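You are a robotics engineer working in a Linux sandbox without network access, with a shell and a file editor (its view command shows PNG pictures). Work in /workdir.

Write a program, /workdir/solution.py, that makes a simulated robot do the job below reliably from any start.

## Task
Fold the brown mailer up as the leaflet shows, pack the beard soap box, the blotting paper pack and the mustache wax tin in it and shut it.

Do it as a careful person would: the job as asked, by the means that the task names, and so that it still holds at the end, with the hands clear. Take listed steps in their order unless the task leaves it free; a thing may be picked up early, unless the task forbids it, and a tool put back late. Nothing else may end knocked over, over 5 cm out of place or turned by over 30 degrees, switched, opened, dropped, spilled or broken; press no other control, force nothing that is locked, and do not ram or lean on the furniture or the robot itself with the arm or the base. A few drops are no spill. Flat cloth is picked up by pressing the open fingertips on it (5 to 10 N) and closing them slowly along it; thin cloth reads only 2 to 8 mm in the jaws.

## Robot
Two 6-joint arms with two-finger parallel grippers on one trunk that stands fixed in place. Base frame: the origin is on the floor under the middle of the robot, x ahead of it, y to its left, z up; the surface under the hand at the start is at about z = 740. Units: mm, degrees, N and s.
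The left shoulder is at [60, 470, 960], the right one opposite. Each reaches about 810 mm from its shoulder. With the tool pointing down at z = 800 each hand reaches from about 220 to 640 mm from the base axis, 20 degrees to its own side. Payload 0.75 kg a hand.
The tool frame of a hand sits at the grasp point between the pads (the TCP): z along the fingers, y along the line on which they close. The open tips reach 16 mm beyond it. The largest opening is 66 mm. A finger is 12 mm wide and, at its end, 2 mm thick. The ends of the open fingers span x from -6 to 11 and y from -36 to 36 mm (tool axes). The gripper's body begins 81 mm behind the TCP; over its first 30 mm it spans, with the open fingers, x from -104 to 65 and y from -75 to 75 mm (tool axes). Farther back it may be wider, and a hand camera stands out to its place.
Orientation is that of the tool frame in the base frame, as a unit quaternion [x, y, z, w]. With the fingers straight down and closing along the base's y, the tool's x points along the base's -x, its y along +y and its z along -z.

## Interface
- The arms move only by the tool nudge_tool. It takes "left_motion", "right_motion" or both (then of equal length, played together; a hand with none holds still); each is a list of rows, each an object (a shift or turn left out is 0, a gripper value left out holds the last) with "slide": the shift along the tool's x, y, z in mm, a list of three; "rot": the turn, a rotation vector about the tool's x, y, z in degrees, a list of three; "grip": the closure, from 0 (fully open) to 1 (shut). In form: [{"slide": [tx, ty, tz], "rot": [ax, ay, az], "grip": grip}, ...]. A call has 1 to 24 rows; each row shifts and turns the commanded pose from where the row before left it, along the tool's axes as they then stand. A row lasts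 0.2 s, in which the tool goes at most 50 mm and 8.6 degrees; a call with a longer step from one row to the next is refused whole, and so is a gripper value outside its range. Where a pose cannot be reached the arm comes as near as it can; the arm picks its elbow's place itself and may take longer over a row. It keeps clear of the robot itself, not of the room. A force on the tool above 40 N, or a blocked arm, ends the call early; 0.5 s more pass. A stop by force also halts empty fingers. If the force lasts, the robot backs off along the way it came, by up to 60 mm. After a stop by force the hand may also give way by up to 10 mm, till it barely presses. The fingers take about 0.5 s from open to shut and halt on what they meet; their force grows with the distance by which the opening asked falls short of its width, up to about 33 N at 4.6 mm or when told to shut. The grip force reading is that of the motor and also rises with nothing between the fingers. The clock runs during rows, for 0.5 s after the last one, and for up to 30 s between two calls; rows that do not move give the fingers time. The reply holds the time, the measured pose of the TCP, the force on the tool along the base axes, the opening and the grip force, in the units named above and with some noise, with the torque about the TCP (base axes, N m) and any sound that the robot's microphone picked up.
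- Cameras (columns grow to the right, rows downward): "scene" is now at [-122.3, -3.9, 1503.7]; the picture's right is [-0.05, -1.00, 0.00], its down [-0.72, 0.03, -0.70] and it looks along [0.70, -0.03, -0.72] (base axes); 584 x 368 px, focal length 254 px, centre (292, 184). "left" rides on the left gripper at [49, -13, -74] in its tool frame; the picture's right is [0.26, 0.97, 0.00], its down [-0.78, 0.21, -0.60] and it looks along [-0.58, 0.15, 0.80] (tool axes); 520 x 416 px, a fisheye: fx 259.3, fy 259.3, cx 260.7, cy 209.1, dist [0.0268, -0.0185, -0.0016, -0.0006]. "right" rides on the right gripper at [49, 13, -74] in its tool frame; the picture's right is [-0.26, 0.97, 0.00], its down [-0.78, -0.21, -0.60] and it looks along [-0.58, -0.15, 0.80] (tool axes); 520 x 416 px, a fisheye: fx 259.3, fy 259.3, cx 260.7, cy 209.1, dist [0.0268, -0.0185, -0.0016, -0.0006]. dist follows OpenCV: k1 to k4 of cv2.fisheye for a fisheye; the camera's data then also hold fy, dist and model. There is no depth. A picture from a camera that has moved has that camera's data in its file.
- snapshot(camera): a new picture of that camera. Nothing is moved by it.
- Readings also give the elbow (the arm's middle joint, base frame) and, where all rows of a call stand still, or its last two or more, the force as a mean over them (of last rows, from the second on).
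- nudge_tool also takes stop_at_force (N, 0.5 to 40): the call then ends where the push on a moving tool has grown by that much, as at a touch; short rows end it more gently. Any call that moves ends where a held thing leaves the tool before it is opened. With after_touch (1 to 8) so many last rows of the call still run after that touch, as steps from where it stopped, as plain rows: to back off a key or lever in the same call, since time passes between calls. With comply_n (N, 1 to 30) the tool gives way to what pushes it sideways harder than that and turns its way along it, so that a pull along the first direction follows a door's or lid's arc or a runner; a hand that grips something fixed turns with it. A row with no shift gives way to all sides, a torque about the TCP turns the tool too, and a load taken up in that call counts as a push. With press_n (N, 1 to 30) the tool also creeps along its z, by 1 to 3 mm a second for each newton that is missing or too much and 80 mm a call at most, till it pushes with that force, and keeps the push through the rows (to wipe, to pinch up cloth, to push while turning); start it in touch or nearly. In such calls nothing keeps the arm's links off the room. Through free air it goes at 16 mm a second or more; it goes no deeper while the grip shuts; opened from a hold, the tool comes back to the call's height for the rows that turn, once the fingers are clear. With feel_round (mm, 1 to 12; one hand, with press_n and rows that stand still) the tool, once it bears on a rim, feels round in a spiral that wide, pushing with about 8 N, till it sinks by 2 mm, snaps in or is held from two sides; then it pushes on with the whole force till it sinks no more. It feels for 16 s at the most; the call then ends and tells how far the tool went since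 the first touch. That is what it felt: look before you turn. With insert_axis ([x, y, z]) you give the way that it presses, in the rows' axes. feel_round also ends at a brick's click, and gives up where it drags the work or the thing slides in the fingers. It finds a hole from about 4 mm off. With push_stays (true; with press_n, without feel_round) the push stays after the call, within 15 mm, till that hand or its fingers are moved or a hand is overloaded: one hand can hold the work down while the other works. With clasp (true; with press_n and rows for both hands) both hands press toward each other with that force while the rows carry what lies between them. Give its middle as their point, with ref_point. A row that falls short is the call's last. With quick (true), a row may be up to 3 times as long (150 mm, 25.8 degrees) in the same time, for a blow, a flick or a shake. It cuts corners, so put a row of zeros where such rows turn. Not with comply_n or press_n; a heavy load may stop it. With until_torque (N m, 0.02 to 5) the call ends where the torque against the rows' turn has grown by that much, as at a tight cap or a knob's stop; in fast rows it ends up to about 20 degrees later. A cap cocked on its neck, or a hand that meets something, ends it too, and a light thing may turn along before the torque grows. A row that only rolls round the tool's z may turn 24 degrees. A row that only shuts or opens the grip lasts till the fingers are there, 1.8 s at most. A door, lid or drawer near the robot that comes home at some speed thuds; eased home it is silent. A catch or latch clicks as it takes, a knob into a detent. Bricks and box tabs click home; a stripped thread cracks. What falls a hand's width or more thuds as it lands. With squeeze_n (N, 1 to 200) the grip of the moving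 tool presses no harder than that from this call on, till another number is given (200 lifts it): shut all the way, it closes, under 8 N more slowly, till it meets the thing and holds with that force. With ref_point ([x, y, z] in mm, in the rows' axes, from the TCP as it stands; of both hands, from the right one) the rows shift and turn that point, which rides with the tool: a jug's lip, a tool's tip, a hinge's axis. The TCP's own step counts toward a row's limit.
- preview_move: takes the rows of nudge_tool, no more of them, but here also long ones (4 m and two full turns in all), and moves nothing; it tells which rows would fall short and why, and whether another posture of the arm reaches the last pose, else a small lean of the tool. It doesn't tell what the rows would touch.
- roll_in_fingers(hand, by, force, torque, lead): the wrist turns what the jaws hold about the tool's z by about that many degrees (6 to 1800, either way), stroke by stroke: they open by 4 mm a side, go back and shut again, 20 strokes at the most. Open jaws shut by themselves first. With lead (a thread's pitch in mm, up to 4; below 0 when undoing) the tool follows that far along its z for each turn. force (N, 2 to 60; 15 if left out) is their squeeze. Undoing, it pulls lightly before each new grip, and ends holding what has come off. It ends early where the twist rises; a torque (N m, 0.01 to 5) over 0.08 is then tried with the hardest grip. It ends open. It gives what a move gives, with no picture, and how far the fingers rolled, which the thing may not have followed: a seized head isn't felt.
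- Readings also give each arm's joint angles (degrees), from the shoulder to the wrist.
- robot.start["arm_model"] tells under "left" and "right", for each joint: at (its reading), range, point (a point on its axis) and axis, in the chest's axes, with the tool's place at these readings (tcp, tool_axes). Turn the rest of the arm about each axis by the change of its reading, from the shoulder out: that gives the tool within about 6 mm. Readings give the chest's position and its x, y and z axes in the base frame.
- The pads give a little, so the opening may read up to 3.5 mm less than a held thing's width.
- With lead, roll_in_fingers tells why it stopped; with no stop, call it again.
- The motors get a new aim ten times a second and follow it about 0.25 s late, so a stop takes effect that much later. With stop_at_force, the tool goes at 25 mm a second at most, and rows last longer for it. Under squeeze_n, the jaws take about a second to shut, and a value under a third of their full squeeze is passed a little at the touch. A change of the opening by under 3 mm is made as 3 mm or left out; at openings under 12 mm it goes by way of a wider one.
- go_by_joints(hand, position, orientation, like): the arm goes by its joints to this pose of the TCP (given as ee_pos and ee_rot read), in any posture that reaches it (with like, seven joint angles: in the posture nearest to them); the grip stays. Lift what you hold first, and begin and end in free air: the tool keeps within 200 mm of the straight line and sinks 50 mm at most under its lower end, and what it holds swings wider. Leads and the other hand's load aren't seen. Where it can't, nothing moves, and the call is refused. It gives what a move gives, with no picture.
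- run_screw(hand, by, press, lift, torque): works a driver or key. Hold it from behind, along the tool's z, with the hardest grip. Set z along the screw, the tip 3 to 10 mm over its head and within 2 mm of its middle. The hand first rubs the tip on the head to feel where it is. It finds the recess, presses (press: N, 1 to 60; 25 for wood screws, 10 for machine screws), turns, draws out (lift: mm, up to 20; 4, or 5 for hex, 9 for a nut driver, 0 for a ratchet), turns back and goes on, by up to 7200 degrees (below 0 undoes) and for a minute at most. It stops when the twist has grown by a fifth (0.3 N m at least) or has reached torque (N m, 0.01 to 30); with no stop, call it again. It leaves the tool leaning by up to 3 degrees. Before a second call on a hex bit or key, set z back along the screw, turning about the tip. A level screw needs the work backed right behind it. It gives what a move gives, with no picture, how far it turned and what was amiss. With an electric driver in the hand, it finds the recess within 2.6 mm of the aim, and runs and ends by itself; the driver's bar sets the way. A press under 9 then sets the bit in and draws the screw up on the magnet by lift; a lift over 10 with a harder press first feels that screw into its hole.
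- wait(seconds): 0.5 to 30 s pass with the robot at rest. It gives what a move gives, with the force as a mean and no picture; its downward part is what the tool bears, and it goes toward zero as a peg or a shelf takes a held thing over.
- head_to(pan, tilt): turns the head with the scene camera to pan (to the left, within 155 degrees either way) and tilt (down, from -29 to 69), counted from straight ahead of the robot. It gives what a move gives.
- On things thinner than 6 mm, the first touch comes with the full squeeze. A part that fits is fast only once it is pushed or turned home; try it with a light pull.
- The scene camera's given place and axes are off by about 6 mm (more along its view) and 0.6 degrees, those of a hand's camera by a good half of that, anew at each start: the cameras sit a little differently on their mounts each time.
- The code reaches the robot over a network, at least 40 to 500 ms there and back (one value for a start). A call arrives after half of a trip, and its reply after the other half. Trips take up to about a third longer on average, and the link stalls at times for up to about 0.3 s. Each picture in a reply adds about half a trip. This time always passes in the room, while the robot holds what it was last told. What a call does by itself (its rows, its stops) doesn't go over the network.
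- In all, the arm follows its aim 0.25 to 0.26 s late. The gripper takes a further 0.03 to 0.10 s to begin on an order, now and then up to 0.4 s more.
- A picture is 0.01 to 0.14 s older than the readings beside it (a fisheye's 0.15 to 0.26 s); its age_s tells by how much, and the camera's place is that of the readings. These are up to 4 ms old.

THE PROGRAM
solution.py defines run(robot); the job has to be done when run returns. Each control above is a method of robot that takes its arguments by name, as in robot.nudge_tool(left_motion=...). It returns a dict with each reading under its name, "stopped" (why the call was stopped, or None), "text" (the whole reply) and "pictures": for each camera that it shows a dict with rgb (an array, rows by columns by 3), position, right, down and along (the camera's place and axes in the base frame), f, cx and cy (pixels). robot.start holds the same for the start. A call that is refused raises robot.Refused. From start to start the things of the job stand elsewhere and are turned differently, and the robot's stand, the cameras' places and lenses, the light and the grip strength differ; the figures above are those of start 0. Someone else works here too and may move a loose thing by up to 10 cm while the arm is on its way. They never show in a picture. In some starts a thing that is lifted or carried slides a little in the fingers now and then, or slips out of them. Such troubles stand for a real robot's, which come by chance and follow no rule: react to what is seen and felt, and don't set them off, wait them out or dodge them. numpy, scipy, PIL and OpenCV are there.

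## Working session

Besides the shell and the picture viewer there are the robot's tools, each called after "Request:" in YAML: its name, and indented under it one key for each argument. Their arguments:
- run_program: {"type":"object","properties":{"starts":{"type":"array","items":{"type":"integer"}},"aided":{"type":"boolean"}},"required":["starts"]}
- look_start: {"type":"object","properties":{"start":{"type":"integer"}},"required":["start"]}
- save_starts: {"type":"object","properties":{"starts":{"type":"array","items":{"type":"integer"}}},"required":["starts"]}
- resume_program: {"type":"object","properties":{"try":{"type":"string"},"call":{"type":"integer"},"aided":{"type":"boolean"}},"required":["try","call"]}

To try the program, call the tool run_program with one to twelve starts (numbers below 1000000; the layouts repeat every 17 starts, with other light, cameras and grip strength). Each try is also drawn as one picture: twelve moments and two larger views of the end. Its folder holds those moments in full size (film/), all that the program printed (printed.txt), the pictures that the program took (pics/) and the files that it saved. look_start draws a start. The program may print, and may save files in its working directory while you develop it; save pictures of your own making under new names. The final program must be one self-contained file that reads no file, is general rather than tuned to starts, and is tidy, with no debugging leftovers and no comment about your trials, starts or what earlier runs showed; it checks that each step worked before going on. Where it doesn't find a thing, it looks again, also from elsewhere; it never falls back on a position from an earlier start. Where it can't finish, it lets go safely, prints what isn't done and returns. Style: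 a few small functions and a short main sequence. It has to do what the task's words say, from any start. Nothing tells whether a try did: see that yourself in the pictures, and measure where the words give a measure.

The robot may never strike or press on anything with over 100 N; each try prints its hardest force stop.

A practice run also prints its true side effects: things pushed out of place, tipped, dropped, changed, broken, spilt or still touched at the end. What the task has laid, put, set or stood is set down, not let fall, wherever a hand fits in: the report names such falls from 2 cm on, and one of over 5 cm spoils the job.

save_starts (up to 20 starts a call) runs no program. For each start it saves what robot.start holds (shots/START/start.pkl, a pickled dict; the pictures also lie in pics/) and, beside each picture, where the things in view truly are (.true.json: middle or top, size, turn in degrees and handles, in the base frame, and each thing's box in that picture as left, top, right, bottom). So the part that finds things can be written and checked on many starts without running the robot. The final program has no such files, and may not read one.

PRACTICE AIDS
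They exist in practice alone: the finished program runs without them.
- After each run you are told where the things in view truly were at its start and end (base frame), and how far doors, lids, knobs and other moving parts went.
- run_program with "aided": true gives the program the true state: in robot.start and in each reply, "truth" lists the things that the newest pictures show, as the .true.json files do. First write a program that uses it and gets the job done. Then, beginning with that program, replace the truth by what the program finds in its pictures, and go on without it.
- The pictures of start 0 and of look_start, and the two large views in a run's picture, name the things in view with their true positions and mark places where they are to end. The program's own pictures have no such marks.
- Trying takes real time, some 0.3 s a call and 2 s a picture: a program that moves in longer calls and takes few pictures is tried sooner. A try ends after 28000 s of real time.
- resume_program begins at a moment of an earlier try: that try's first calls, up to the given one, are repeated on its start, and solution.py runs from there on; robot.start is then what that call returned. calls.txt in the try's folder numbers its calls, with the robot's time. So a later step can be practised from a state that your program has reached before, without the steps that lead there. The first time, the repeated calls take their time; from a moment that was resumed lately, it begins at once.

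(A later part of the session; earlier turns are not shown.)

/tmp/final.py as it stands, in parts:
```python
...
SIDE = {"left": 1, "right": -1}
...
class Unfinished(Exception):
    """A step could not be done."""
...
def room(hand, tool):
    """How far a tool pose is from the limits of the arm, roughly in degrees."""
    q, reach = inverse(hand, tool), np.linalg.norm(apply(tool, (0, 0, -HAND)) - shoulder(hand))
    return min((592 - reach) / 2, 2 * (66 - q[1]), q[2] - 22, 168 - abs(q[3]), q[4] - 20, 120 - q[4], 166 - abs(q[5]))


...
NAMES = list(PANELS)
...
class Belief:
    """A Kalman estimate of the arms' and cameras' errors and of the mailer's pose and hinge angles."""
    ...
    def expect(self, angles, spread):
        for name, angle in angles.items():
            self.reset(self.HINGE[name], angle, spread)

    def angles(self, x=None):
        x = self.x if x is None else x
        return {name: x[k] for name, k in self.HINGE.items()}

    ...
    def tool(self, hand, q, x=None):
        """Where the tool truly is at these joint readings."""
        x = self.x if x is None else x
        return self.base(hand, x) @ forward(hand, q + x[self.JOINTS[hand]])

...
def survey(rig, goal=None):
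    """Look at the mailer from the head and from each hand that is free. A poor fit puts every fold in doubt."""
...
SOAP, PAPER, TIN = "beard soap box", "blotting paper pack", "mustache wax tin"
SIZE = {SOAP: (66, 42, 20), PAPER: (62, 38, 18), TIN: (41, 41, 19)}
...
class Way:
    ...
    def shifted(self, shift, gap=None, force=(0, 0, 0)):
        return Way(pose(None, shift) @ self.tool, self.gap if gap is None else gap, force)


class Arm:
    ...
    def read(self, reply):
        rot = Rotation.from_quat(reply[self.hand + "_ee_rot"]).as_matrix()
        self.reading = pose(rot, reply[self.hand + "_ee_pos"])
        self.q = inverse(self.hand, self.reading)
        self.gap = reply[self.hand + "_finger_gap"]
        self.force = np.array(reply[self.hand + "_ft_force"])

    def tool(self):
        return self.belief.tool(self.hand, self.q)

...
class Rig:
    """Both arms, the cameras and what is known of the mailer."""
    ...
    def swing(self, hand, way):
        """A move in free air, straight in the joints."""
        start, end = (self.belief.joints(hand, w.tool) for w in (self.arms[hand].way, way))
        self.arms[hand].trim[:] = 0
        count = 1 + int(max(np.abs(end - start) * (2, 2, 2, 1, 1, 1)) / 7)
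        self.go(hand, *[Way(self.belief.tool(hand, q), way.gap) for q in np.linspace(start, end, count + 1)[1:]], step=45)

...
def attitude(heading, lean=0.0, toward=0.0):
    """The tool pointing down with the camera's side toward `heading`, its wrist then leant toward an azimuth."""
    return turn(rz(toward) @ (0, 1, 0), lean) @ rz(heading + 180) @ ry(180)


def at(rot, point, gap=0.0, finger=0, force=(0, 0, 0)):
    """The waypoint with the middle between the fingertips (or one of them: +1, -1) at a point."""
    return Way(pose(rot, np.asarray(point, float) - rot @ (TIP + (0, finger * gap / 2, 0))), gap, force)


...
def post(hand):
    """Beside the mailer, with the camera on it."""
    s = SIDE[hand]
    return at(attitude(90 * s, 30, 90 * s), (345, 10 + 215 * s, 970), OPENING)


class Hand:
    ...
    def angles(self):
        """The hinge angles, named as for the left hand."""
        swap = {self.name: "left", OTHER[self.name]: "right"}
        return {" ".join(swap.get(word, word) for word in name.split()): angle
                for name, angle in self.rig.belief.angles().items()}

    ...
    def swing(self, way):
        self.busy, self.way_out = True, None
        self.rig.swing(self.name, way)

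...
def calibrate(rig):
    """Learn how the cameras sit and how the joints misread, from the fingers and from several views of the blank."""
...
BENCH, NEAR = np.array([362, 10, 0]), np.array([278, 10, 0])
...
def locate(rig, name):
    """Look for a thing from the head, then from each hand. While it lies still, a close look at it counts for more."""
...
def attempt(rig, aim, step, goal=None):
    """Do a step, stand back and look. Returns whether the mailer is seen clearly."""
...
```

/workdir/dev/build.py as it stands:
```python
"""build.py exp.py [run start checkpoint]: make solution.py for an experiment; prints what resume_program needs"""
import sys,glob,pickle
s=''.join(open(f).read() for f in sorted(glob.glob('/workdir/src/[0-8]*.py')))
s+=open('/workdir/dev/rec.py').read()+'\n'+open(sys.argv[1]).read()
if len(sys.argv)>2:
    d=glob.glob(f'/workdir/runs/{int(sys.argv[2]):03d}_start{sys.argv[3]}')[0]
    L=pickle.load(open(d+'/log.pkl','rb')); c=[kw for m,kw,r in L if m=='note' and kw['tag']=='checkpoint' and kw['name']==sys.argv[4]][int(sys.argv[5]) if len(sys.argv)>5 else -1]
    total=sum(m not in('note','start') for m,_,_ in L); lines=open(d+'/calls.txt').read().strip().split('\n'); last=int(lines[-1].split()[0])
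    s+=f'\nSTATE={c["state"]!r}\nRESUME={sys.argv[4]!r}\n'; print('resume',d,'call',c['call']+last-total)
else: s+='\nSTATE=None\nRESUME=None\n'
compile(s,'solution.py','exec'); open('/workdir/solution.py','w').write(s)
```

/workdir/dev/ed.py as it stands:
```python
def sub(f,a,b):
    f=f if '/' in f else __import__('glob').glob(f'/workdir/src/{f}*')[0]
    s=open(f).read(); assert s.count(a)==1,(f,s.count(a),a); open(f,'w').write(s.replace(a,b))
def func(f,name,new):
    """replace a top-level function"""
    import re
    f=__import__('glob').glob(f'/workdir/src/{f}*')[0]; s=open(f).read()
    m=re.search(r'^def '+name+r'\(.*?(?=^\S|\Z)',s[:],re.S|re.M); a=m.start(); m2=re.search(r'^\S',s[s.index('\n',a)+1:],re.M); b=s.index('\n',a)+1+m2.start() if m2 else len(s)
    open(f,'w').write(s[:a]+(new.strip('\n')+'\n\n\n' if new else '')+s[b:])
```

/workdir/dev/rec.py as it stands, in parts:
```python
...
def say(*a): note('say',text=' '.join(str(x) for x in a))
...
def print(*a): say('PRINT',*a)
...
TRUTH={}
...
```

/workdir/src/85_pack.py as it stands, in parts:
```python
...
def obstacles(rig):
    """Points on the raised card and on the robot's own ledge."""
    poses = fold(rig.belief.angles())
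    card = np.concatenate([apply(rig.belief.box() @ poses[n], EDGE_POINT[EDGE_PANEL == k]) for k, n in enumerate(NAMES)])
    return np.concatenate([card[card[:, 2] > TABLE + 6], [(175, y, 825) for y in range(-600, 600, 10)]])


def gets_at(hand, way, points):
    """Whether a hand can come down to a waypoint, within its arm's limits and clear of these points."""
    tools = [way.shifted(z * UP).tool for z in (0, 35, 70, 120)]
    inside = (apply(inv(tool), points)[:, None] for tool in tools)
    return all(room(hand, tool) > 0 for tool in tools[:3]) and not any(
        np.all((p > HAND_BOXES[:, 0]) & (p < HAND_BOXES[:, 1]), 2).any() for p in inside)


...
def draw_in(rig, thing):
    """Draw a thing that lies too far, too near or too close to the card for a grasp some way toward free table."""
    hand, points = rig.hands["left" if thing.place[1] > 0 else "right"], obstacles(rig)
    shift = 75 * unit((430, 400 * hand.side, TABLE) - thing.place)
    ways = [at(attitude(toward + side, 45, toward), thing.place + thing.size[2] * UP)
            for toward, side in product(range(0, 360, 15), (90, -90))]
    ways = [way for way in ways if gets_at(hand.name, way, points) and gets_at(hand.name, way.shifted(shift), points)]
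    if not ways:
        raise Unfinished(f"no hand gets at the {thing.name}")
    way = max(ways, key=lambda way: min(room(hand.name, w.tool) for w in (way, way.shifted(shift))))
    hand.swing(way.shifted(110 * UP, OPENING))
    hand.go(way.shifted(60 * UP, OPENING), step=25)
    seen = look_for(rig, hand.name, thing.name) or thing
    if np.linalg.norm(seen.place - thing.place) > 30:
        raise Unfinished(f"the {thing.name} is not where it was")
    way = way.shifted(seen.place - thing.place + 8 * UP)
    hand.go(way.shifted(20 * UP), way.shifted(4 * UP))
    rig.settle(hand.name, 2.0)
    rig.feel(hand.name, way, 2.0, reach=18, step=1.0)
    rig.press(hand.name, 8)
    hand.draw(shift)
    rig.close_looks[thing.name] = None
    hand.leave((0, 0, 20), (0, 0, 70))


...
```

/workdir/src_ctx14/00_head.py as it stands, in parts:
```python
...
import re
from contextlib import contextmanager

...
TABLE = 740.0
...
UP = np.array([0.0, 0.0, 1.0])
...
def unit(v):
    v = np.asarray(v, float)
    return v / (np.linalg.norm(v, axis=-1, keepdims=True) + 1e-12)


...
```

```bash
cd /workdir && sed -i 's/^from contextlib import contextmanager/from contextlib import contextmanager\nfrom itertools import product/' src/00_head.py && python3 dev/final.py /tmp/new.py && cat > dev/reach2.py <<'E'
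import glob,numpy as np
exec(open('/tmp/new.py').read())
class R: pass
rig=R(); rig.belief=Belief(); rig.belief.x[rig.belief.PLACE]=BENCH
rig.belief.expect({n:90 for n in NAMES if n in rig.belief.angles() and n not in('lid','tuck','left wing','right wing')},1)
pts=obstacles(rig)
print('     '+' '.join(f'{y:9d}' for y in range(30,600,70)))
for x in list(range(180,301,20))+list(range(380,801,40)):
    row=[]
    for y in range(30,600,70):
        p=np.array([x,y,TABLE]); shift=75*unit((430,400,TABLE)-p)
        ways=[(t,s,at(attitude(t+s,45,t),p+18*UP)) for t,s in product(range(0,360,15),(90,-90))]
        ways=[w for w in ways if gets_at('left',w[2],pts) and gets_at('left',w[2].shifted(shift),pts)]
        b=max(ways,key=lambda w:min(room('left',v.tool) for v in(w[2],w[2].shifted(shift)))) if ways else None
        row.append(f'{b[0]:4d},{b[1]:4d}' if b else ' '*8+'-')
    print(x,'',' '.join(row),flush=True)
E
python3 dev/reach2.py; (timeout 550 python3 dev/replay.py 72 127 2>&1 | tail -22 | cut -c1-150)
```

```text
1820 lines; longest 134
            30       100       170       240       310       380       450       520       590
180          -         -         -         -         -         -         -         -         -
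200          -         -         -         -         -         -         -         -         -
220          -   60,  90   15, -90   15, -90   15, -90  300, -90   15, -90   30, -90   60, -90
240          -   45, -90   15, -90   15, -90   30,  90  285, -90   30, -90   45, -90   75,  90
260          -   45, -90   30, -90   30,  90   30, -90  285, -90   45,  90   60,  90   75,  90
280          -         -   30, -90   30, -90   30, -90  285,  90   45, -90   60, -90   75, -90
300          -         -   30, -90   30, -90   45,  90  270, -90   60,  90   60, -90   75, -90
380          -         -   60,  90   45,  90   60,  90  270, -90   75,  90   75,  90   90,  90
420          -         -         -   60,  90   60,  90  270, -90   75,  90  285, -90   90,  90
460          -   45, -90   75,  90   75,  90   75,  90   75,  90  270, -90   90,  90  285, -90
500    75,  90   90,  90   90,  90   75,  90   90,  90  255, -90  255, -90  270, -90  270, -90
540   105,  90   90,  90   90,  90   90,  90   90,  90  240, -90  255, -90  255, -90  270, -90
580   105,  90  105,  90  105,  90  105,  90  105,  90  105,  90  240, -90  255, -90  255, -90
620          -  120,  90  105,  90  105,  90  105,  90  225, -90  240, -90  240, -90  135,  90
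660          -         -  120,  90  120,  90  120,  90  120,  90  225, -90  135,  90  240, -90
700          -         -  135,  90  195, -90  135,  90  210, -90  135,  90  225, -90  225, -90
740          -         -         -         -  195, -90  195, -90  210, -90  210, -90  210, -90
780          -         -         -         -         -         -         -         -         -
Traceback (most recent call last):
  File "/workdir/dev/replay.py", line 34, in <module>
    run(Robot())
    ~~~^^^^^^^^^
  File "<string>", line 1777, in run
  File "<string>", line 1767, in get_ready
  File "<string>", line 1692, in achieve
  File "/workdir/dev/replay.py", line 30, in attempt
    r=_attempt(rig,aim,*a); B=rig.belief
  File "<string>", line 1681, in attempt
  File "<string>", line 1767, in <lambda>
  File "<string>", line 1618, in clear_bench
  File "<string>", line 1452, in locate
  File "<string>", line 1446, in look_twice
  File "<string>", line 1438, in look_for
  File "<string>", line 904, in picture
  File "/workdir/dev/replay.py", line 17, in snapshot
    f=fs[used[0]][1]; assert camera in os.path.basename(f),(camera,f); used[0]+=1
                             ^^^^^^^^^^^^^^^^^^^^^^^^^^^^^
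AssertionError: ('scene', '/workdir/runs/072_start127/pics/060_left.png')
```

```bash
cd /workdir && python3 - <<'E'
exec(open('/workdir/dev/ed.py').read())
sub('85','''    ways = [at(attitude(toward + side, 45, toward), thing.place + thing.size[2] * UP)
            for toward, side in product(range(0, 360, 15), (90, -90))]
    ways = [way for way in ways if gets_at(hand.name, way, points) and gets_at(hand.name, way.shifted(shift), points)]
    if not ways:
        raise Unfinished(f"no hand gets at the {thing.name}")
    way = max(ways, key=lambda way: min(room(hand.name, w.tool) for w in (way, way.shifted(shift))))
''','''    ways = [at(attitude(toward + side, 45, toward), thing.place + thing.size[2] * UP)
            for toward, side in product(range(0, 360, 15), (90, -90))]
    ways = [way for way in ways if gets_at(hand.name, way, points) and gets_at(hand.name, way.shifted(shift), points)]
    if not ways:
        raise Unfinished(f"no hand gets at the {thing.name}")
    way = max(ways, key=lambda way: min(room(hand.name, way.tool), 10) - 0.4 * shift @ way.tool[:3, 2])
''')
E
python3 dev/final.py /tmp/new.py; sed -i "s/b=max(ways,key=.*) if ways else None/b=max(ways,key=lambda w:min(room('left',w[2].tool),10)-0.4*shift@w[2].tool[:3,2]) if ways else None/" dev/reach2.py; python3 dev/reach2.py
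cat > dev/e30.py <<'E'
VERBOSE=False
def main(robot):
    rig=Rig(robot); calibrate(rig)
    for hand in SIDE: rig.swing(hand,post(hand))
    survey(rig)
    for name in SIZE:
        for k in range(2 if name==PAPER else 1):
            t=locate(rig,name); a=np.array(TRUTH[name]['centre']); y=TRUTH[name]['yaw']; n0=len(robot.log)
            attempt(rig,'draw '+name,lambda:draw_in(rig,t))
            F=max(np.linalg.norm(r[h+'_ft_force']) for m,kw,r in robot.log[n0:] if m=='nudge_tool' for h in SIDE)
            say('RES',name[:5],a,'->',np.array(TRUTH[name]['centre'])-a,'want',75*unit((430,400*np.sign(a[1]),TABLE)-t.place),'yaw',TRUTH[name]['yaw']-y,'tilt',TRUTH[name]['tilt'],'F',round(F))
E
python3 dev/build.py dev/e30.py
```

```text
1820 lines; longest 134
            30       100       170       240       310       380       450       520       590
180          -         -         -         -         -         -         -         -         -
200          -         -         -         -         -         -         -         -         -
220          -   60,  90   45,  90   30,  90   30,  90    0,  90  345, -90  330,  90  315, -90
240          -   60,  90   45,  90   45,  90   30,  90    0,  90  345,  90  330,  90  315, -90
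260          -   60, -90   60,  90   45,  90   30,  90    0,  90  345, -90  330,  90  315,  90
280          -         -   60,  90   45,  90   30, -90   15,  90  345, -90  315,  90  315,  90
300          -         -   60, -90   45,  90   30,  90   15,  90  345, -90  315,  90  300, -90
380          -         -   75, -90   75, -90   60,  90   15,  90  315,  90  300, -90  285,  90
420          -         -         -   90,  90   90,  90   60,  90  285, -90  270,  90  270,  90
460          -   45, -90   90,  90  105,  90  105,  90  150,  90  240,  90  255, -90  255,  90
500    75,  90   90,  90  105,  90  120,  90  120,  90  135,  90  210,  90  240,  90  255, -90
540   105,  90  105,  90  105,  90  120,  90  120,  90  135,  90  210, -90  225,  90  240,  90
580   105,  90  105,  90  105,  90  120,  90  120,  90  135,  90  210, -90  225, -90  240,  90
620          -  120,  90  120,  90  120,  90  120,  90  210, -90  210, -90  225, -90  225, -90
660          -         -  120,  90  120,  90  135,  90  210, -90  210, -90  225, -90  225, -90
700          -         -  135,  90  135,  90  135,  90  210, -90  210, -90  225, -90  225, -90
740          -         -         -         -  195, -90  195, -90  210, -90  210, -90  210, -90
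780          -         -         -         -         -         -         -         -         -
```

Request:
run_program:
  starts: [131,127,126]
  aided: true

```text
start 131: the program ran to its end; ended at 176 s after 129 calls; force stops 0; side effects: none; picture: runs/073_start131/film.png
truly, at the start (base frame, mm): brown mailer middle [374.0, -102.0, 741.0], turned -126.0 degrees; beard soap box middle [598.0, 322.0, 750.0], turned 32.0 degrees; brown mailer inside top [377.0, -104.0, 743.0], turned -126.0 degrees; blotting paper pack middle [647.0, 126.0, 749.0], turned -45.0 degrees; mustache wax tin middle [433.0, -463.0, 749.0], turned -66.0 degrees; brown mailer right outer wall middle [300.0, -203.0, 741.0], turned to -0.0 degrees (shut 90.0, open 0.0); brown mailer right front ear middle [236.0, -144.0, 741.0], turned to -0.0 degrees (shut 90.0, open 0.0); brown mailer right wall top middle [280.0, -231.0, 741.0], turned to 0.0 degrees (shut 90.0, open 0.0); brown mailer front wall middle [303.0, -50.0, 741.0], turned to 0.0 degrees (shut 90.0, open 0.0); brown mailer right back ear middle [376.0, -246.0, 741.0], turned to 0.0 degrees (shut 90.0, open 0.0); brown mailer right inner wall middle [259.0, -259.0, 741.0], turned to 0.0 degrees (shut 90.0, open 0.0); brown mailer back wall middle [445.0, -154.0, 741.0], turned to -0.0 degrees (shut 90.0, open 0.0); brown mailer right lid wing middle [453.0, -290.0, 741.0], turned to 0.0 degrees (shut 90.0, open 0.0); brown mailer left outer wall middle [447.0, -1.0, 741.0], turned to -0.0 degrees (shut 90.0, open 0.0); brown mailer lid middle [515.0, -205.0, 741.0], turned to -0.0 degrees (shut 90.0, open 0.0); brown mailer left front ear middle [371.0, 42.0, 741.0], turned to -0.0 degrees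 (shut 90.0, open 0.0)
truly, at the end (base frame, mm): brown mailer middle [374.0, -102.0, 741.0], turned -126.0 degrees; beard soap box middle [529.0, 353.0, 750.0], turned 32.0 degrees; brown mailer inside top [377.0, -104.0, 743.0], turned -126.0 degrees; blotting paper pack middle [550.0, 241.0, 749.0], turned -45.0 degrees; mustache wax tin middle [418.0, -392.0, 749.0], turned -66.0 degrees; brown mailer right outer wall middle [300.0, -203.0, 741.0], turned to -0.0 degrees (shut 90.0, open 0.0); brown mailer right back ear middle [376.0, -246.0, 741.0], turned to 0.0 degrees (shut 90.0, open 0.0); brown mailer right wall top middle [280.0, -231.0, 741.0], turned to 0.0 degrees (shut 90.0, open 0.0); brown mailer right inner wall middle [259.0, -259.0, 741.0], turned to 0.0 degrees (shut 90.0, open 0.0); brown mailer back wall middle [445.0, -154.0, 741.0], turned to -0.0 degrees (shut 90.0, open 0.0); brown mailer right front ear middle [236.0, -144.0, 741.0], turned to -0.0 degrees (shut 90.0, open 0.0); brown mailer right lid wing middle [453.0, -290.0, 741.0], turned to 0.0 degrees (shut 90.0, open 0.0); brown mailer front wall middle [303.0, -50.0, 741.0], turned to 0.0 degrees (shut 90.0, open 0.0); brown mailer lid middle [515.0, -205.0, 741.0], turned to -0.0 degrees (shut 90.0, open 0.0); brown mailer left front ear middle [371.0, 42.0, 741.0], turned to -0.0 degrees (shut 90.0, open 0.0); brown mailer left back ear middle [511.0, -60.0, 741.0], turned to 0.0 degrees (shut 90.0, open 0.0)
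truly, parts that move: brown mailer right outer wall turns from 90 (shut) to 0 (open) degrees: -0 at the start, -0 to -0 on the way, -0 at the end; brown mailer right front ear turns from 90 (shut) to 0 (open) degrees: -0 at the start, -0 to -0 on the way, -0 at the end; brown mailer right wall top turns from 90 (shut) to 0 (open) degrees: 0 at the start, 0 to 0 on the way, 0 at the end; brown mailer front wall turns from 90 (shut) to 0 (open) degrees: 0 at the start, 0 to 0 on the way, 0 at the end; brown mailer right back ear turns from 90 (shut) to 0 (open) degrees: 0 at the start, 0 to 0 on the way, 0 at the end; brown mailer right inner wall turns from 90 (shut) to 0 (open) degrees: 0 at the start, 0 to 0 on the way, 0 at the end; brown mailer back wall turns from 90 (shut) to 0 (open) degrees: -0 at the start, -0 to -0 on the way, -0 at the end; brown mailer right lid wing turns from 90 (shut) to 0 (open) degrees: 0 at the start, 0 to 0 on the way, 0 at the end

start 127: the program ran to its end; ended at 186 s after 129 calls; force stops 0; side effects: none; picture: runs/073_start127/film.png
truly, at the start (base frame, mm): brown mailer middle [354.0, 10.0, 741.0], turned -61.0 degrees; beard soap box middle [413.0, 421.0, 750.0], turned -25.0 degrees; brown mailer inside top [357.0, 12.0, 743.0], turned -61.0 degrees; blotting paper pack middle [633.0, 280.0, 749.0], turned -71.0 degrees; mustache wax tin middle [338.0, -268.0, 749.0], turned -46.0 degrees; brown mailer left lid wing middle [456.0, 187.0, 741.0], turned to 0.0 degrees (shut 90.0, open 0.0); brown mailer right front ear middle [334.0, -132.0, 741.0], turned to -0.0 degrees (shut 90.0, open 0.0); brown mailer right outer wall middle [415.0, -99.0, 741.0], turned to -0.0 degrees (shut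 90.0, open 0.0); brown mailer left back ear middle [374.0, 153.0, 741.0], turned to 0.0 degrees (shut 90.0, open 0.0); brown mailer front wall middle [277.0, -32.0, 741.0], turned to 0.0 degrees (shut 90.0, open 0.0); brown mailer right wall top middle [431.0, -130.0, 741.0], turned to 0.0 degrees (shut 90.0, open 0.0); brown mailer right inner wall middle [448.0, -160.0, 741.0], turned to 0.0 degrees (shut 90.0, open 0.0); brown mailer right back ear middle [485.0, -48.0, 741.0], turned to 0.0 degrees (shut 90.0, open 0.0); brown mailer left inner wall middle [260.0, 180.0, 741.0], turned to 0.0 degrees (shut 90.0, open 0.0); brown mailer left wall top middle [277.0, 150.0, 741.0], turned to 0.0 degrees (shut 90.0, open 0.0); brown mailer back wall middle [431.0, 53.0, 741.0], turned to -0.0 degrees (shut 90.0, open 0.0)
truly, at the end (base frame, mm): brown mailer middle [354.0, 10.0, 741.0], turned -61.0 degrees; beard soap box middle [441.0, 358.0, 750.0], turned -22.0 degrees; brown mailer inside top [357.0, 12.0, 743.0], turned -61.0 degrees; blotting paper pack middle [503.0, 356.0, 749.0], turned -72.0 degrees; mustache wax tin middle [379.0, -328.0, 749.0], turned -46.0 degrees; brown mailer right front ear middle [334.0, -132.0, 741.0], turned to -0.0 degrees (shut 90.0, open 0.0); brown mailer left back ear middle [374.0, 153.0, 741.0], turned to 0.0 degrees (shut 90.0, open 0.0); brown mailer left inner wall middle [260.0, 180.0, 741.0], turned to 0.0 degrees (shut 90.0, open 0.0); brown mailer left wall top middle [277.0, 150.0, 741.0], turned to 0.0 degrees (shut 90.0, open 0.0); brown mailer right inner wall middle [448.0, -160.0, 741.0], turned to 0.0 degrees (shut 90.0, open 0.0); brown mailer right wall top middle [431.0, -130.0, 741.0], turned to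 0.0 degrees (shut 90.0, open 0.0); brown mailer left lid wing middle [456.0, 187.0, 741.0], turned to 0.0 degrees (shut 90.0, open 0.0); brown mailer left outer wall middle [293.0, 120.0, 741.0], turned to -0.0 degrees (shut 90.0, open 0.0); brown mailer right outer wall middle [415.0, -99.0, 741.0], turned to -0.0 degrees (shut 90.0, open 0.0); brown mailer front wall middle [277.0, -32.0, 741.0], turned to 0.0 degrees (shut 90.0, open 0.0); brown mailer back wall middle [431.0, 53.0, 741.0], turned to -0.0 degrees (shut 90.0, open 0.0)
truly, parts that move: brown mailer left lid wing turns from 90 (shut) to 0 (open) degrees: 0 at the start, 0 to 0 on the way, 0 at the end; brown mailer right front ear turns from 90 (shut) to 0 (open) degrees: -0 at the start, -0 to -0 on the way, -0 at the end; brown mailer right outer wall turns from 90 (shut) to 0 (open) degrees: -0 at the start, -0 to -0 on the way, -0 at the end; brown mailer left back ear turns from 90 (shut) to 0 (open) degrees: 0 at the start, 0 to 0 on the way, 0 at the end; brown mailer front wall turns from 90 (shut) to 0 (open) degrees: 0 at the start, 0 to 0 on the way, 0 at the end; brown mailer right wall top turns from 90 (shut) to 0 (open) degrees: 0 at the start, 0 to 0 on the way, 0 at the end; brown mailer right inner wall turns from 90 (shut) to 0 (open) degrees: 0 at the start, 0 to 0 on the way, 0 at the end; brown mailer right back ear turns from 90 (shut) to 0 (open) degrees: 0 at the start, 0 to 0 on the way, 0 at the end

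start 126: the program ran to its end; ended at 174 s after 131 calls; force stops 0; side effects: none; picture: runs/073_start126/film.png
truly, at the start (base frame, mm): brown mailer middle [288.0, 36.0, 741.0], turned -81.0 degrees; beard soap box middle [250.0, 337.0, 750.0], turned 38.0 degrees; brown mailer inside top [292.0, 36.0, 743.0], turned -81.0 degrees; blotting paper pack middle [454.0, 296.0, 749.0], turned -96.0 degrees; mustache wax tin middle [487.0, -277.0, 749.0], turned 139.0 degrees; brown mailer left back ear middle [355.0, 163.0, 741.0], turned to 0.0 degrees (shut 90.0, open 0.0); brown mailer left wall top middle [262.0, 193.0, 741.0], turned to 0.0 degrees (shut 90.0, open 0.0); brown mailer left lid wing middle [443.0, 168.0, 741.0], turned to 0.0 degrees (shut 90.0, open 0.0); brown mailer left inner wall middle [256.0, 227.0, 741.0], turned to 0.0 degrees (shut 90.0, open 0.0); brown mailer left outer wall middle [268.0, 159.0, 741.0], turned to -0.0 degrees (shut 90.0, open 0.0); brown mailer back wall middle [375.0, 50.0, 741.0], turned to -0.0 degrees (shut 90.0, open 0.0); brown mailer right outer wall middle [309.0, -88.0, 741.0], turned to -0.0 degrees (shut 90.0, open 0.0); brown mailer lid middle [460.0, 65.0, 741.0], turned to -0.0 degrees (shut 90.0, open 0.0); brown mailer right front ear middle [222.0, -92.0, 741.0], turned to -0.0 degrees (shut 90.0, open 0.0); brown mailer right wall top middle [315.0, -122.0, 741.0], turned to 0.0 degrees (shut 90.0, open 0.0); brown mailer left front ear middle [184.0, 135.0, 741.0], turned to -0.0 degrees (shut 90.0, open 0.0)
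truly, at the end (base frame, mm): brown mailer middle [288.0, 36.0, 741.0], turned -81.0 degrees; beard soap box middle [319.0, 361.0, 750.0], turned 38.0 degrees; brown mailer inside top [292.0, 36.0, 743.0], turned -81.0 degrees; blotting paper pack middle [430.0, 383.0, 749.0], turned -95.0 degrees; mustache wax tin middle [453.0, -345.0, 749.0], turned 139.0 degrees; brown mailer right inner wall middle [320.0, -156.0, 741.0], turned to 0.0 degrees (shut 90.0, open 0.0); brown mailer left back ear middle [355.0, 163.0, 741.0], turned to 0.0 degrees (shut 90.0, open 0.0); brown mailer left inner wall middle [256.0, 227.0, 741.0], turned to 0.0 degrees (shut 90.0, open 0.0); brown mailer left wall top middle [262.0, 193.0, 741.0], turned to 0.0 degrees (shut 90.0, open 0.0); brown mailer right wall top middle [315.0, -122.0, 741.0], turned to 0.0 degrees (shut 90.0, open 0.0); brown mailer left outer wall middle [268.0, 159.0, 741.0], turned to -0.0 degrees (shut 90.0, open 0.0); brown mailer left lid wing middle [443.0, 168.0, 741.0], turned to 0.0 degrees (shut 90.0, open 0.0); brown mailer right outer wall middle [309.0, -88.0, 741.0], turned to -0.0 degrees (shut 90.0, open 0.0); brown mailer right back ear middle [393.0, -63.0, 741.0], turned to 0.0 degrees (shut 90.0, open 0.0); brown mailer right front ear middle [222.0, -92.0, 741.0], turned to -0.0 degrees (shut 90.0, open 0.0); brown mailer back wall middle [375.0, 50.0, 741.0], turned to -0.0 degrees (shut 90.0, open 0.0)
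truly, parts that move: brown mailer left back ear turns from 90 (shut) to 0 (open) degrees: 0 at the start, 0 to 0 on the way, 0 at the end; brown mailer left wall top turns from 90 (shut) to 0 (open) degrees: 0 at the start, 0 to 0 on the way, 0 at the end; brown mailer left lid wing turns from 90 (shut) to 0 (open) degrees: 0 at the start, 0 to 0 on the way, 0 at the end; brown mailer left inner wall turns from 90 (shut) to 0 (open) degrees: 0 at the start, 0 to 0 on the way, 0 at the end; brown mailer left outer wall turns from 90 (shut) to 0 (open) degrees: -0 at the start, -0 to -0 on the way, -0 at the end; brown mailer back wall turns from 90 (shut) to 0 (open) degrees: -0 at the start, -0 to -0 on the way, -0 at the end; brown mailer right outer wall turns from 90 (shut) to 0 (open) degrees: -0 at the start, -0 to -0 on the way, -0 at the end; brown mailer lid turns from 90 (shut) to 0 (open) degrees: -0 at the start, -0 to -0 on the way, -0 at the end
```

```bash
cd /workdir && for s in 131 127 126; do dev/ss 73 $s | grep -a -E "RES|PRINT|ERR" | cut -c1-170; done; cat src/52_survey.py | head -120
```

```text
[17] RES beard [598. 322. 750.] -> [-69.  31.   0.] want [-67.6  32.5   0. ] yaw 0.0 tilt 0 F 7
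[23] RES blott [647. 126. 749.] -> [-49.  57.   0.] want [-47.1  58.3   0. ] yaw 0.0 tilt 0 F 8
[29] RES blott [598. 183. 749.] -> [-48.  58.   0.] want [-46.6  58.8   0. ] yaw 0.0 tilt 0 F 10
[35] RES musta [ 433. -463.  749.] -> [-15.  71.   0.] want [-12.8  73.9   0. ] yaw 0.0 tilt 0 F 9
[17] RES beard [413. 421. 750.] -> [ 39. -62.   0.] want [ 38.4 -64.4   0. ] yaw 0.0 tilt 0 F 11
[23] RES blott [633. 280. 749.] -> [-64.  39.   0.] want [-64.6  38.1   0. ] yaw 0.0 tilt 0 F 7
[29] RES blott [569. 319. 749.] -> [-66.  37.   0.] want [-64.8  37.8   0. ] yaw -1.0 tilt 0 F 10
[35] RES musta [ 338. -268.  749.] -> [ 41. -60.   0.] want [ 42.9 -61.5   0. ] yaw 0.0 tilt 0 F 9
[17] RES beard [250. 337. 750.] -> [69. 24.  0.] want [70.5 25.6  0. ] yaw 0.0 tilt 0 F 9
[23] RES blott [454. 296. 749.] -> [-21.  72.   0.] want [-17.9  72.8   0. ] yaw 0.0 tilt 0 F 9
[29] RES blott [433. 368. 749.] -> [-3. 15.  0.] want [-11.5  74.1   0. ] yaw 1.0 tilt 0 F 7
[35] RES musta [ 487. -277.  749.] -> [-34. -68.   0.] want [-32.9 -67.4   0. ] yaw 0.0 tilt 0 F 7
class Glimpse:
    """A picture as a grid of rays, to compare with guesses at the mailer's place and folds."""

    def __init__(self, picture, camera, step):
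        rows, cols = np.mgrid[step:picture.dark.shape[0]:step, step:picture.dark.shape[1]:step].reshape(2, -1)
        card = picture.coloured(-55, 0.2)[rows, cols]
        self.origin, rays = camera[:3, 3], picture.rays(np.c_[cols, rows]) @ camera[:3, :3].T
        near = np.linalg.norm(np.cross(rays, (350, 0, TABLE) - self.origin), axis=1) < 400
        keep = near & (card | ~picture.dark[rows, cols])
        self.rays, self.card, self.shade = rays[keep], card[keep], np.log(picture.light[rows, cols])[keep]
        self.known = {}

    def misfit(self, poses):
        """Low where the panels cover what is brown, nothing else, and each is of one shade."""
        keys = [(k, panel.tobytes()) for k, panel in enumerate(poses)]
        self.known = {key: self.known[key] if key in self.known else depths(key[0], panel, self.origin, self.rays)
                      for key, panel in zip(keys, poses)}
        label = nearest(list(self.known.values()))
        covered = self.card & (label < 255)
        panel, shade = label[covered], self.shade[covered]
        mean = np.bincount(panel, shade) / np.maximum(np.bincount(panel), 1)
        return np.sum(label < 255) - 2 * covered.sum() + 0.8 * np.minimum(((shade - mean[panel]) / 0.3) ** 2, 1).sum()


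def search(glimpses, place, before, goal):
    """The place and hinge angles that suit the pictures best. Only the hinges of the goal may have changed."""
    def misfit(guess):
        place, angles = guess
        poses = [box_at(place) @ panel for panel in fold(angles).values()]
        if min(apply(panel, corners)[:, 2].min() for panel, corners in zip(poses, CORNERS)) < TABLE - 4:
            return np.inf
        surprise = sum(min(abs(angles[name] - goal[name]), 20) for name in goal)
        return sum(glimpse.misfit(poses) for glimpse in glimpses) + 0.5 * surprise

    def slide(place, angles, scale):
        steps = np.vstack([np.zeros(3), np.diag((1, 1, 0.4)), -np.diag((1, 1, 0.4))]) * scale
        for _ in range(8):
            last, (place, angles) = place, min(((place + step, angles) for step in steps), key=misfit)
            if np.all(place == last):
                break
        return place, angles

    def bend(place, angles, reach, step):
        for name in goal:
            tried = angles[name] + np.arange(-reach, reach + 1, step)
            tried = tried[(tried > min(before[name], goal[name]) - 30) & (tried < max(goal[name], 90) + 3)]
            place, angles = min(((place, {**angles, name: a}) for a in (angles[name], *tried)), key=misfit)
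        return place, angles

    def refine(place, angles):
        for scale in (32, 16, 8, 4):
            place, angles = slide(place, angles, scale)
        place, angles = bend(place, angles, 132, 12)
        for scale in (8, 4, 2):
            place, angles = bend(*slide(place, angles, scale), scale, scale)
        return place, angles

    starts = [(place, {**before, **goal})]
    if goal:
        starts.append(min((bend(place, angles, 132, 12) for angles in (before, {**before, **goal})), key=misfit))
    return min((refine(*start) for start in starts), key=misfit)


def interpret(belief, pictures, goal):
    """Bring the belief up to date with some pictures, after a step that should have led to these hinge angles."""
    glimpses = [Glimpse(p, belief.camera(name, p), 2 if name == "scene" else 5) for name, p in pictures.items()]
    place, angles = search(glimpses, belief.place(), belief.angles(), goal)
    belief.reset(belief.PLACE, place, (4, 4, 2))
    for name, angle in angles.items():
        loose = name in goal or abs(angle) > 5 or name == "lid" and angles["back"] > 5
        belief.reset(belief.HINGE[name], angle, 2 if loose else 0.05)
    belief.expect(belief.locked, 0.3)
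    return [belief.update(name, p, (4, 3, 2) if name == "scene" else (7, 4, 3)) for name, p in pictures.items()]


def survey(rig, goal=None):
    """Look at the mailer from the head and from each hand that is free. A poor fit puts every fold in doubt."""
    cameras = ["scene"] + [name for name, hand in rig.hands.items() if not hand.busy]
    rig.pictures = {name: rig.picture(name) for name in cameras}
    shares = interpret(rig.belief, rig.pictures, goal or {})
    if np.mean(shares) < GOOD_FIT:
        folds = {name: angle for name, angle in rig.belief.angles().items() if abs(angle) > 5}
        shares = interpret(rig.belief, rig.pictures, {**folds, **(goal or {})})
    return shares
```

```bash
cd /workdir && python3 dev/final.py && python3 -c "exec(open('solution.py').read()); print('ok')" && cp solution.py dev/final_074.py
```

```text
1820 lines; longest 134
ok
```

Request:
run_program:
  starts: [127,137,138,139,140,141,142,143,144,145,146,147]
  aided: false

```text
start 127: the program ran to its end; ended at 1979 s after 1259 calls; force stops 0; side effects: none; picture: runs/074_start127/film.png
truly, at the start (base frame, mm): brown mailer middle [354.0, 10.0, 741.0], turned -61.0 degrees; beard soap box middle [413.0, 421.0, 750.0], turned -25.0 degrees; brown mailer inside top [357.0, 12.0, 743.0], turned -61.0 degrees; blotting paper pack middle [633.0, 280.0, 749.0], turned -71.0 degrees; mustache wax tin middle [338.0, -268.0, 749.0], turned -46.0 degrees; brown mailer left lid wing middle [456.0, 187.0, 741.0], turned to 0.0 degrees (shut 90.0, open 0.0); brown mailer right front ear middle [334.0, -132.0, 741.0], turned to -0.0 degrees (shut 90.0, open 0.0); brown mailer right outer wall middle [415.0, -99.0, 741.0], turned to -0.0 degrees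 (shut 90.0, open 0.0); brown mailer left back ear middle [374.0, 153.0, 741.0], turned to 0.0 degrees (shut 90.0, open 0.0); brown mailer front wall middle [277.0, -32.0, 741.0], turned to 0.0 degrees (shut 90.0, open 0.0); brown mailer right wall top middle [431.0, -130.0, 741.0], turned to 0.0 degrees (shut 90.0, open 0.0); brown mailer right inner wall middle [448.0, -160.0, 741.0], turned to 0.0 degrees (shut 90.0, open 0.0); brown mailer right back ear middle [485.0, -48.0, 741.0], turned to 0.0 degrees (shut 90.0, open 0.0); brown mailer left inner wall middle [260.0, 180.0, 741.0], turned to 0.0 degrees (shut 90.0, open 0.0); brown mailer left wall top middle [277.0, 150.0, 741.0], turned to 0.0 degrees (shut 90.0, open 0.0); brown mailer back wall middle [431.0, 53.0, 741.0], turned to -0.0 degrees (shut 90.0, open 0.0)
truly, at the end (base frame, mm): brown mailer left wall top middle [357.0, 109.0, 805.0], turned to 88.1 degrees (shut 90.0, open 0.0); brown mailer right wall top middle [368.0, -71.0, 804.0], turned to 91.1 degrees (shut 90.0, open 0.0); brown mailer left outer wall middle [357.0, 112.0, 773.0], turned to 89.6 degrees (shut 90.0, open 0.0); brown mailer left lid wing middle [358.0, 99.0, 780.0], turned to 93.2 degrees (shut 90.0, open 0.0); brown mailer left inner wall middle [357.0, 105.0, 774.0], turned to 91.2 degrees (shut 90.0, open 0.0); brown mailer right outer wall middle [368.0, -75.0, 773.0], turned to 89.6 degrees (shut 90.0, open 0.0); brown mailer right lid wing middle [368.0, -62.0, 780.0], turned to 92.5 degrees (shut 90.0, open 0.0); brown mailer right inner wall middle [368.0, -68.0, 773.0], turned to 88.3 degrees (shut 90.0, open 0.0); brown mailer lid middle [363.0, 19.0, 803.0], turned to 90.4 degrees (shut 90.0, open 0.0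); brown mailer front wall middle [306.0, 15.0, 773.0], turned to 89.1 degrees (shut 90.0, open 0.0); brown mailer back wall middle [418.0, 22.0, 773.0], turned to 91.2 degrees (shut 90.0, open 0.0)
truly, parts that move: brown mailer left lid wing turns from 90 (shut) to 0 (open) degrees: 0 at the start, -0.3 to 159.9 on the way, 93.2 at the end; brown mailer right front ear turns from 90 (shut) to 0 (open) degrees: -0 at the start, -68.7 to 147 on the way, 89.5 at the end; brown mailer right outer wall turns from 90 (shut) to 0 (open) degrees: -0 at the start, -0.1 to 90.4 on the way, 89.6 at the end; brown mailer left back ear turns from 90 (shut) to 0 (open) degrees: 0 at the start, -62.6 to 152.4 on the way, 89.5 at the end; brown mailer front wall turns from 90 (shut) to 0 (open) degrees: 0 at the start, 0 to 158.1 on the way, 89.1 at the end; brown mailer right wall top turns from 90 (shut) to 0 (open) degrees: 0 at the start, 0 to 98.5 on the way, 91.1 at the end; brown mailer right inner wall turns from 90 (shut) to 0 (open) degrees: 0 at the start, -0.1 to 110.3 on the way, 88.3 at the end; brown mailer right back ear turns from 90 (shut) to 0 (open) degrees: 0 at the start, -62.6 to 152.8 on the way, 89.5 at the end
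The mailer is folded, packed and shut.

start 137: the program ran to its end; ended at 1978 s after 1133 calls; force stops 0; side effects: none; picture: runs/074_start137/film.png
truly, at the start (base frame, mm): brown mailer middle [326.0, 64.0, 741.0], turned -79.0 degrees; beard soap box middle [432.0, 296.0, 750.0], turned -54.0 degrees; brown mailer inside top [330.0, 65.0, 743.0], turned -79.0 degrees; blotting paper pack middle [487.0, 422.0, 749.0], turned -43.0 degrees; mustache wax tin middle [432.0, -266.0, 749.0], turned 56.0 degrees; brown mailer right outer wall middle [349.0, -59.0, 741.0], turned to -0.0 degrees (shut 90.0, open 0.0); brown mailer right wall top middle [356.0, -93.0, 741.0], turned to 0.0 degrees (shut 90.0, open 0.0); brown mailer right back ear middle [433.0, -32.0, 741.0], turned to 0.0 degrees (shut 90.0, open 0.0); brown mailer right inner wall middle [363.0, -126.0, 741.0], turned to 0.0 degrees (shut 90.0, open 0.0); brown mailer right front ear middle [263.0, -65.0, 741.0], turned to -0.0 degrees (shut 90.0, open 0.0); brown mailer back wall middle [412.0, 81.0, 741.0], turned to -0.0 degrees (shut 90.0, open 0.0); brown mailer front wall middle [240.0, 48.0, 741.0], turned to 0.0 degrees (shut 90.0, open 0.0); brown mailer right lid wing middle [517.0, -6.0, 741.0], turned to 0.0 degrees (shut 90.0, open 0.0); brown mailer left inner wall middle [289.0, 255.0, 741.0], turned to 0.0 degrees (shut 90.0, open 0.0); brown mailer left wall top middle [295.0, 221.0, 741.0], turned to 0.0 degrees (shut 90.0, open 0.0); brown mailer lid middle [497.0, 97.0, 741.0], turned to -0.0 degrees (shut 90.0, open 0.0)
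truly, at the end (base frame, mm): brown mailer right wall top middle [366.0, -82.0, 804.0], turned to 91.5 degrees (shut 90.0, open 0.0); brown mailer left wall top middle [371.0, 99.0, 805.0], turned to 90.0 degrees (shut 90.0, open 0.0); brown mailer right outer wall middle [366.0, -85.0, 773.0], turned to 89.6 degrees (shut 90.0, open 0.0); brown mailer left outer wall middle [371.0, 102.0, 773.0], turned to 89.6 degrees (shut 90.0, open 0.0); brown mailer right lid wing middle [367.0, -72.0, 779.0], turned to 93.0 degrees (shut 90.0, open 0.0); brown mailer left lid wing middle [372.0, 89.0, 779.0], turned to 92.1 degrees (shut 90.0, open 0.0); brown mailer right inner wall middle [366.0, -78.0, 773.0], turned to 87.8 degrees (shut 90.0, open 0.0); brown mailer left inner wall middle [371.0, 95.0, 774.0], turned to 89.4 degrees (shut 90.0, open 0.0); brown mailer lid middle [369.0, 8.0, 802.0], turned to 91.5 degrees (shut 90.0, open 0.0); brown mailer front wall middle [312.0, 10.0, 773.0], turned to 89.4 degrees (shut 90.0, open 0.0); brown mailer back wall middle [424.0, 7.0, 773.0], turned to 90.9 degrees (shut 90.0, open 0.0)
truly, parts that move: brown mailer right outer wall turns from 90 (shut) to 0 (open) degrees: -0 at the start, -0.1 to 90.4 on the way, 89.6 at the end; brown mailer right wall top turns from 90 (shut) to 0 (open) degrees: 0 at the start, 0 to 98.5 on the way, 91.5 at the end; brown mailer right back ear turns from 90 (shut) to 0 (open) degrees: 0 at the start, -69.5 to 151.5 on the way, 89.5 at the end; brown mailer right inner wall turns from 90 (shut) to 0 (open) degrees: 0 at the start, -0.1 to 106.7 on the way, 87.8 at the end; brown mailer right front ear turns from 90 (shut) to 0 (open) degrees: -0 at the start, -37.2 to 145.3 on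 the way, 89.5 at the end; brown mailer back wall turns from 90 (shut) to 0 (open) degrees: -0 at the start, -0 to 159.7 on the way, 90.9 at the end; brown mailer front wall turns from 90 (shut) to 0 (open) degrees: 0 at the start, 0 to 149.2 on the way, 89.4 at the end; brown mailer right lid wing turns from 90 (shut) to 0 (open) degrees: 0 at the start, 0 to 158.8 on the way, 93 at the end
The mailer is folded, packed and shut.

start 138: the program ran to its end; ended at 1099 s after 691 calls; force stops 0; side effects: none; picture: runs/074_start138/film.png
truly, at the start (base frame, mm): brown mailer middle [304.0, 24.0, 741.0], turned -53.0 degrees; beard soap box middle [506.0, 433.0, 750.0], turned -14.0 degrees; brown mailer inside top [307.0, 26.0, 743.0], turned -53.0 degrees; blotting paper pack middle [417.0, 326.0, 749.0], turned 148.0 degrees; mustache wax tin middle [507.0, -234.0, 749.0], turned -134.0 degrees; brown mailer left lid wing middle [381.0, 213.0, 741.0], turned to 0.0 degrees (shut 90.0, open 0.0); brown mailer left back ear middle [305.0, 168.0, 741.0], turned to 0.0 degrees (shut 90.0, open 0.0); brown mailer lid middle [444.0, 128.0, 741.0], turned to -0.0 degrees (shut 90.0, open 0.0); brown mailer tuck flap middle [510.0, 178.0, 741.0], turned to -0.0 degrees (shut 90.0, open 0.0); brown mailer right front ear middle [303.0, -120.0, 741.0], turned to -0.0 degrees (shut 90.0, open 0.0); brown mailer front wall middle [234.0, -29.0, 741.0], turned to 0.0 degrees (shut 90.0, open 0.0); brown mailer left inner wall middle [188.0, 179.0, 741.0], turned to 0.0 degrees (shut 90.0, open 0.0); brown mailer right outer wall middle [379.0, -76.0, 741.0], turned to -0.0 degrees (shut 90.0, open 0.0); brown mailer left wall top middle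 [208.0, 152.0, 741.0], turned to 0.0 degrees (shut 90.0, open 0.0); brown mailer left outer wall middle [229.0, 124.0, 741.0], turned to -0.0 degrees (shut 90.0, open 0.0); brown mailer right wall top middle [400.0, -104.0, 741.0], turned to 0.0 degrees (shut 90.0, open 0.0)
truly, at the end (base frame, mm): brown mailer middle [379.0, 15.0, 741.0], turned -90.0 degrees; beard soap box middle [506.0, 433.0, 750.0], turned -14.0 degrees; brown mailer inside top [383.0, 15.0, 743.0], turned -90.0 degrees; blotting paper pack middle [427.0, 363.0, 749.0], turned 154.0 degrees; mustache wax tin middle [500.0, -369.0, 749.0], turned -150.0 degrees; brown mailer left lid wing middle [444.0, 120.0, 859.0], turned to 0.4 degrees (shut 90.0, open 0.0); brown mailer right lid wing middle [444.0, -90.0, 860.0], turned to 0.0 degrees (shut 90.0, open 0.0); brown mailer left wall top middle [379.0, 147.0, 795.0], turned to 34.0 degrees (shut 90.0, open 0.0); brown mailer left inner wall middle [379.0, 118.0, 807.0], turned to 77.8 degrees (shut 90.0, open 0.0); brown mailer tuck flap middle [450.0, 15.0, 942.0], turned to 0.5 degrees (shut 90.0, open 0.0); brown mailer left outer wall middle [379.0, 128.0, 766.0], turned to 51.8 degrees (shut 90.0, open 0.0); brown mailer right inner wall middle [379.0, -179.0, 743.0], turned to -0.1 degrees (shut 90.0, open 0.0); brown mailer left front ear middle [347.0, 105.0, 772.0], turned to 89.3 degrees (shut 90.0, open 0.0); brown mailer right front ear middle [348.0, -78.0, 772.0], turned to 84.6 degrees (shut 90.0, open 0.0); brown mailer left back ear middle [413.0, 105.0, 773.0], turned to 89.1 degrees (shut 90.0, open 0.0); brown mailer right wall top middle [379.0, -145.0, 742.0], turned to 0.7 degrees (shut 90.0, open 0.0)
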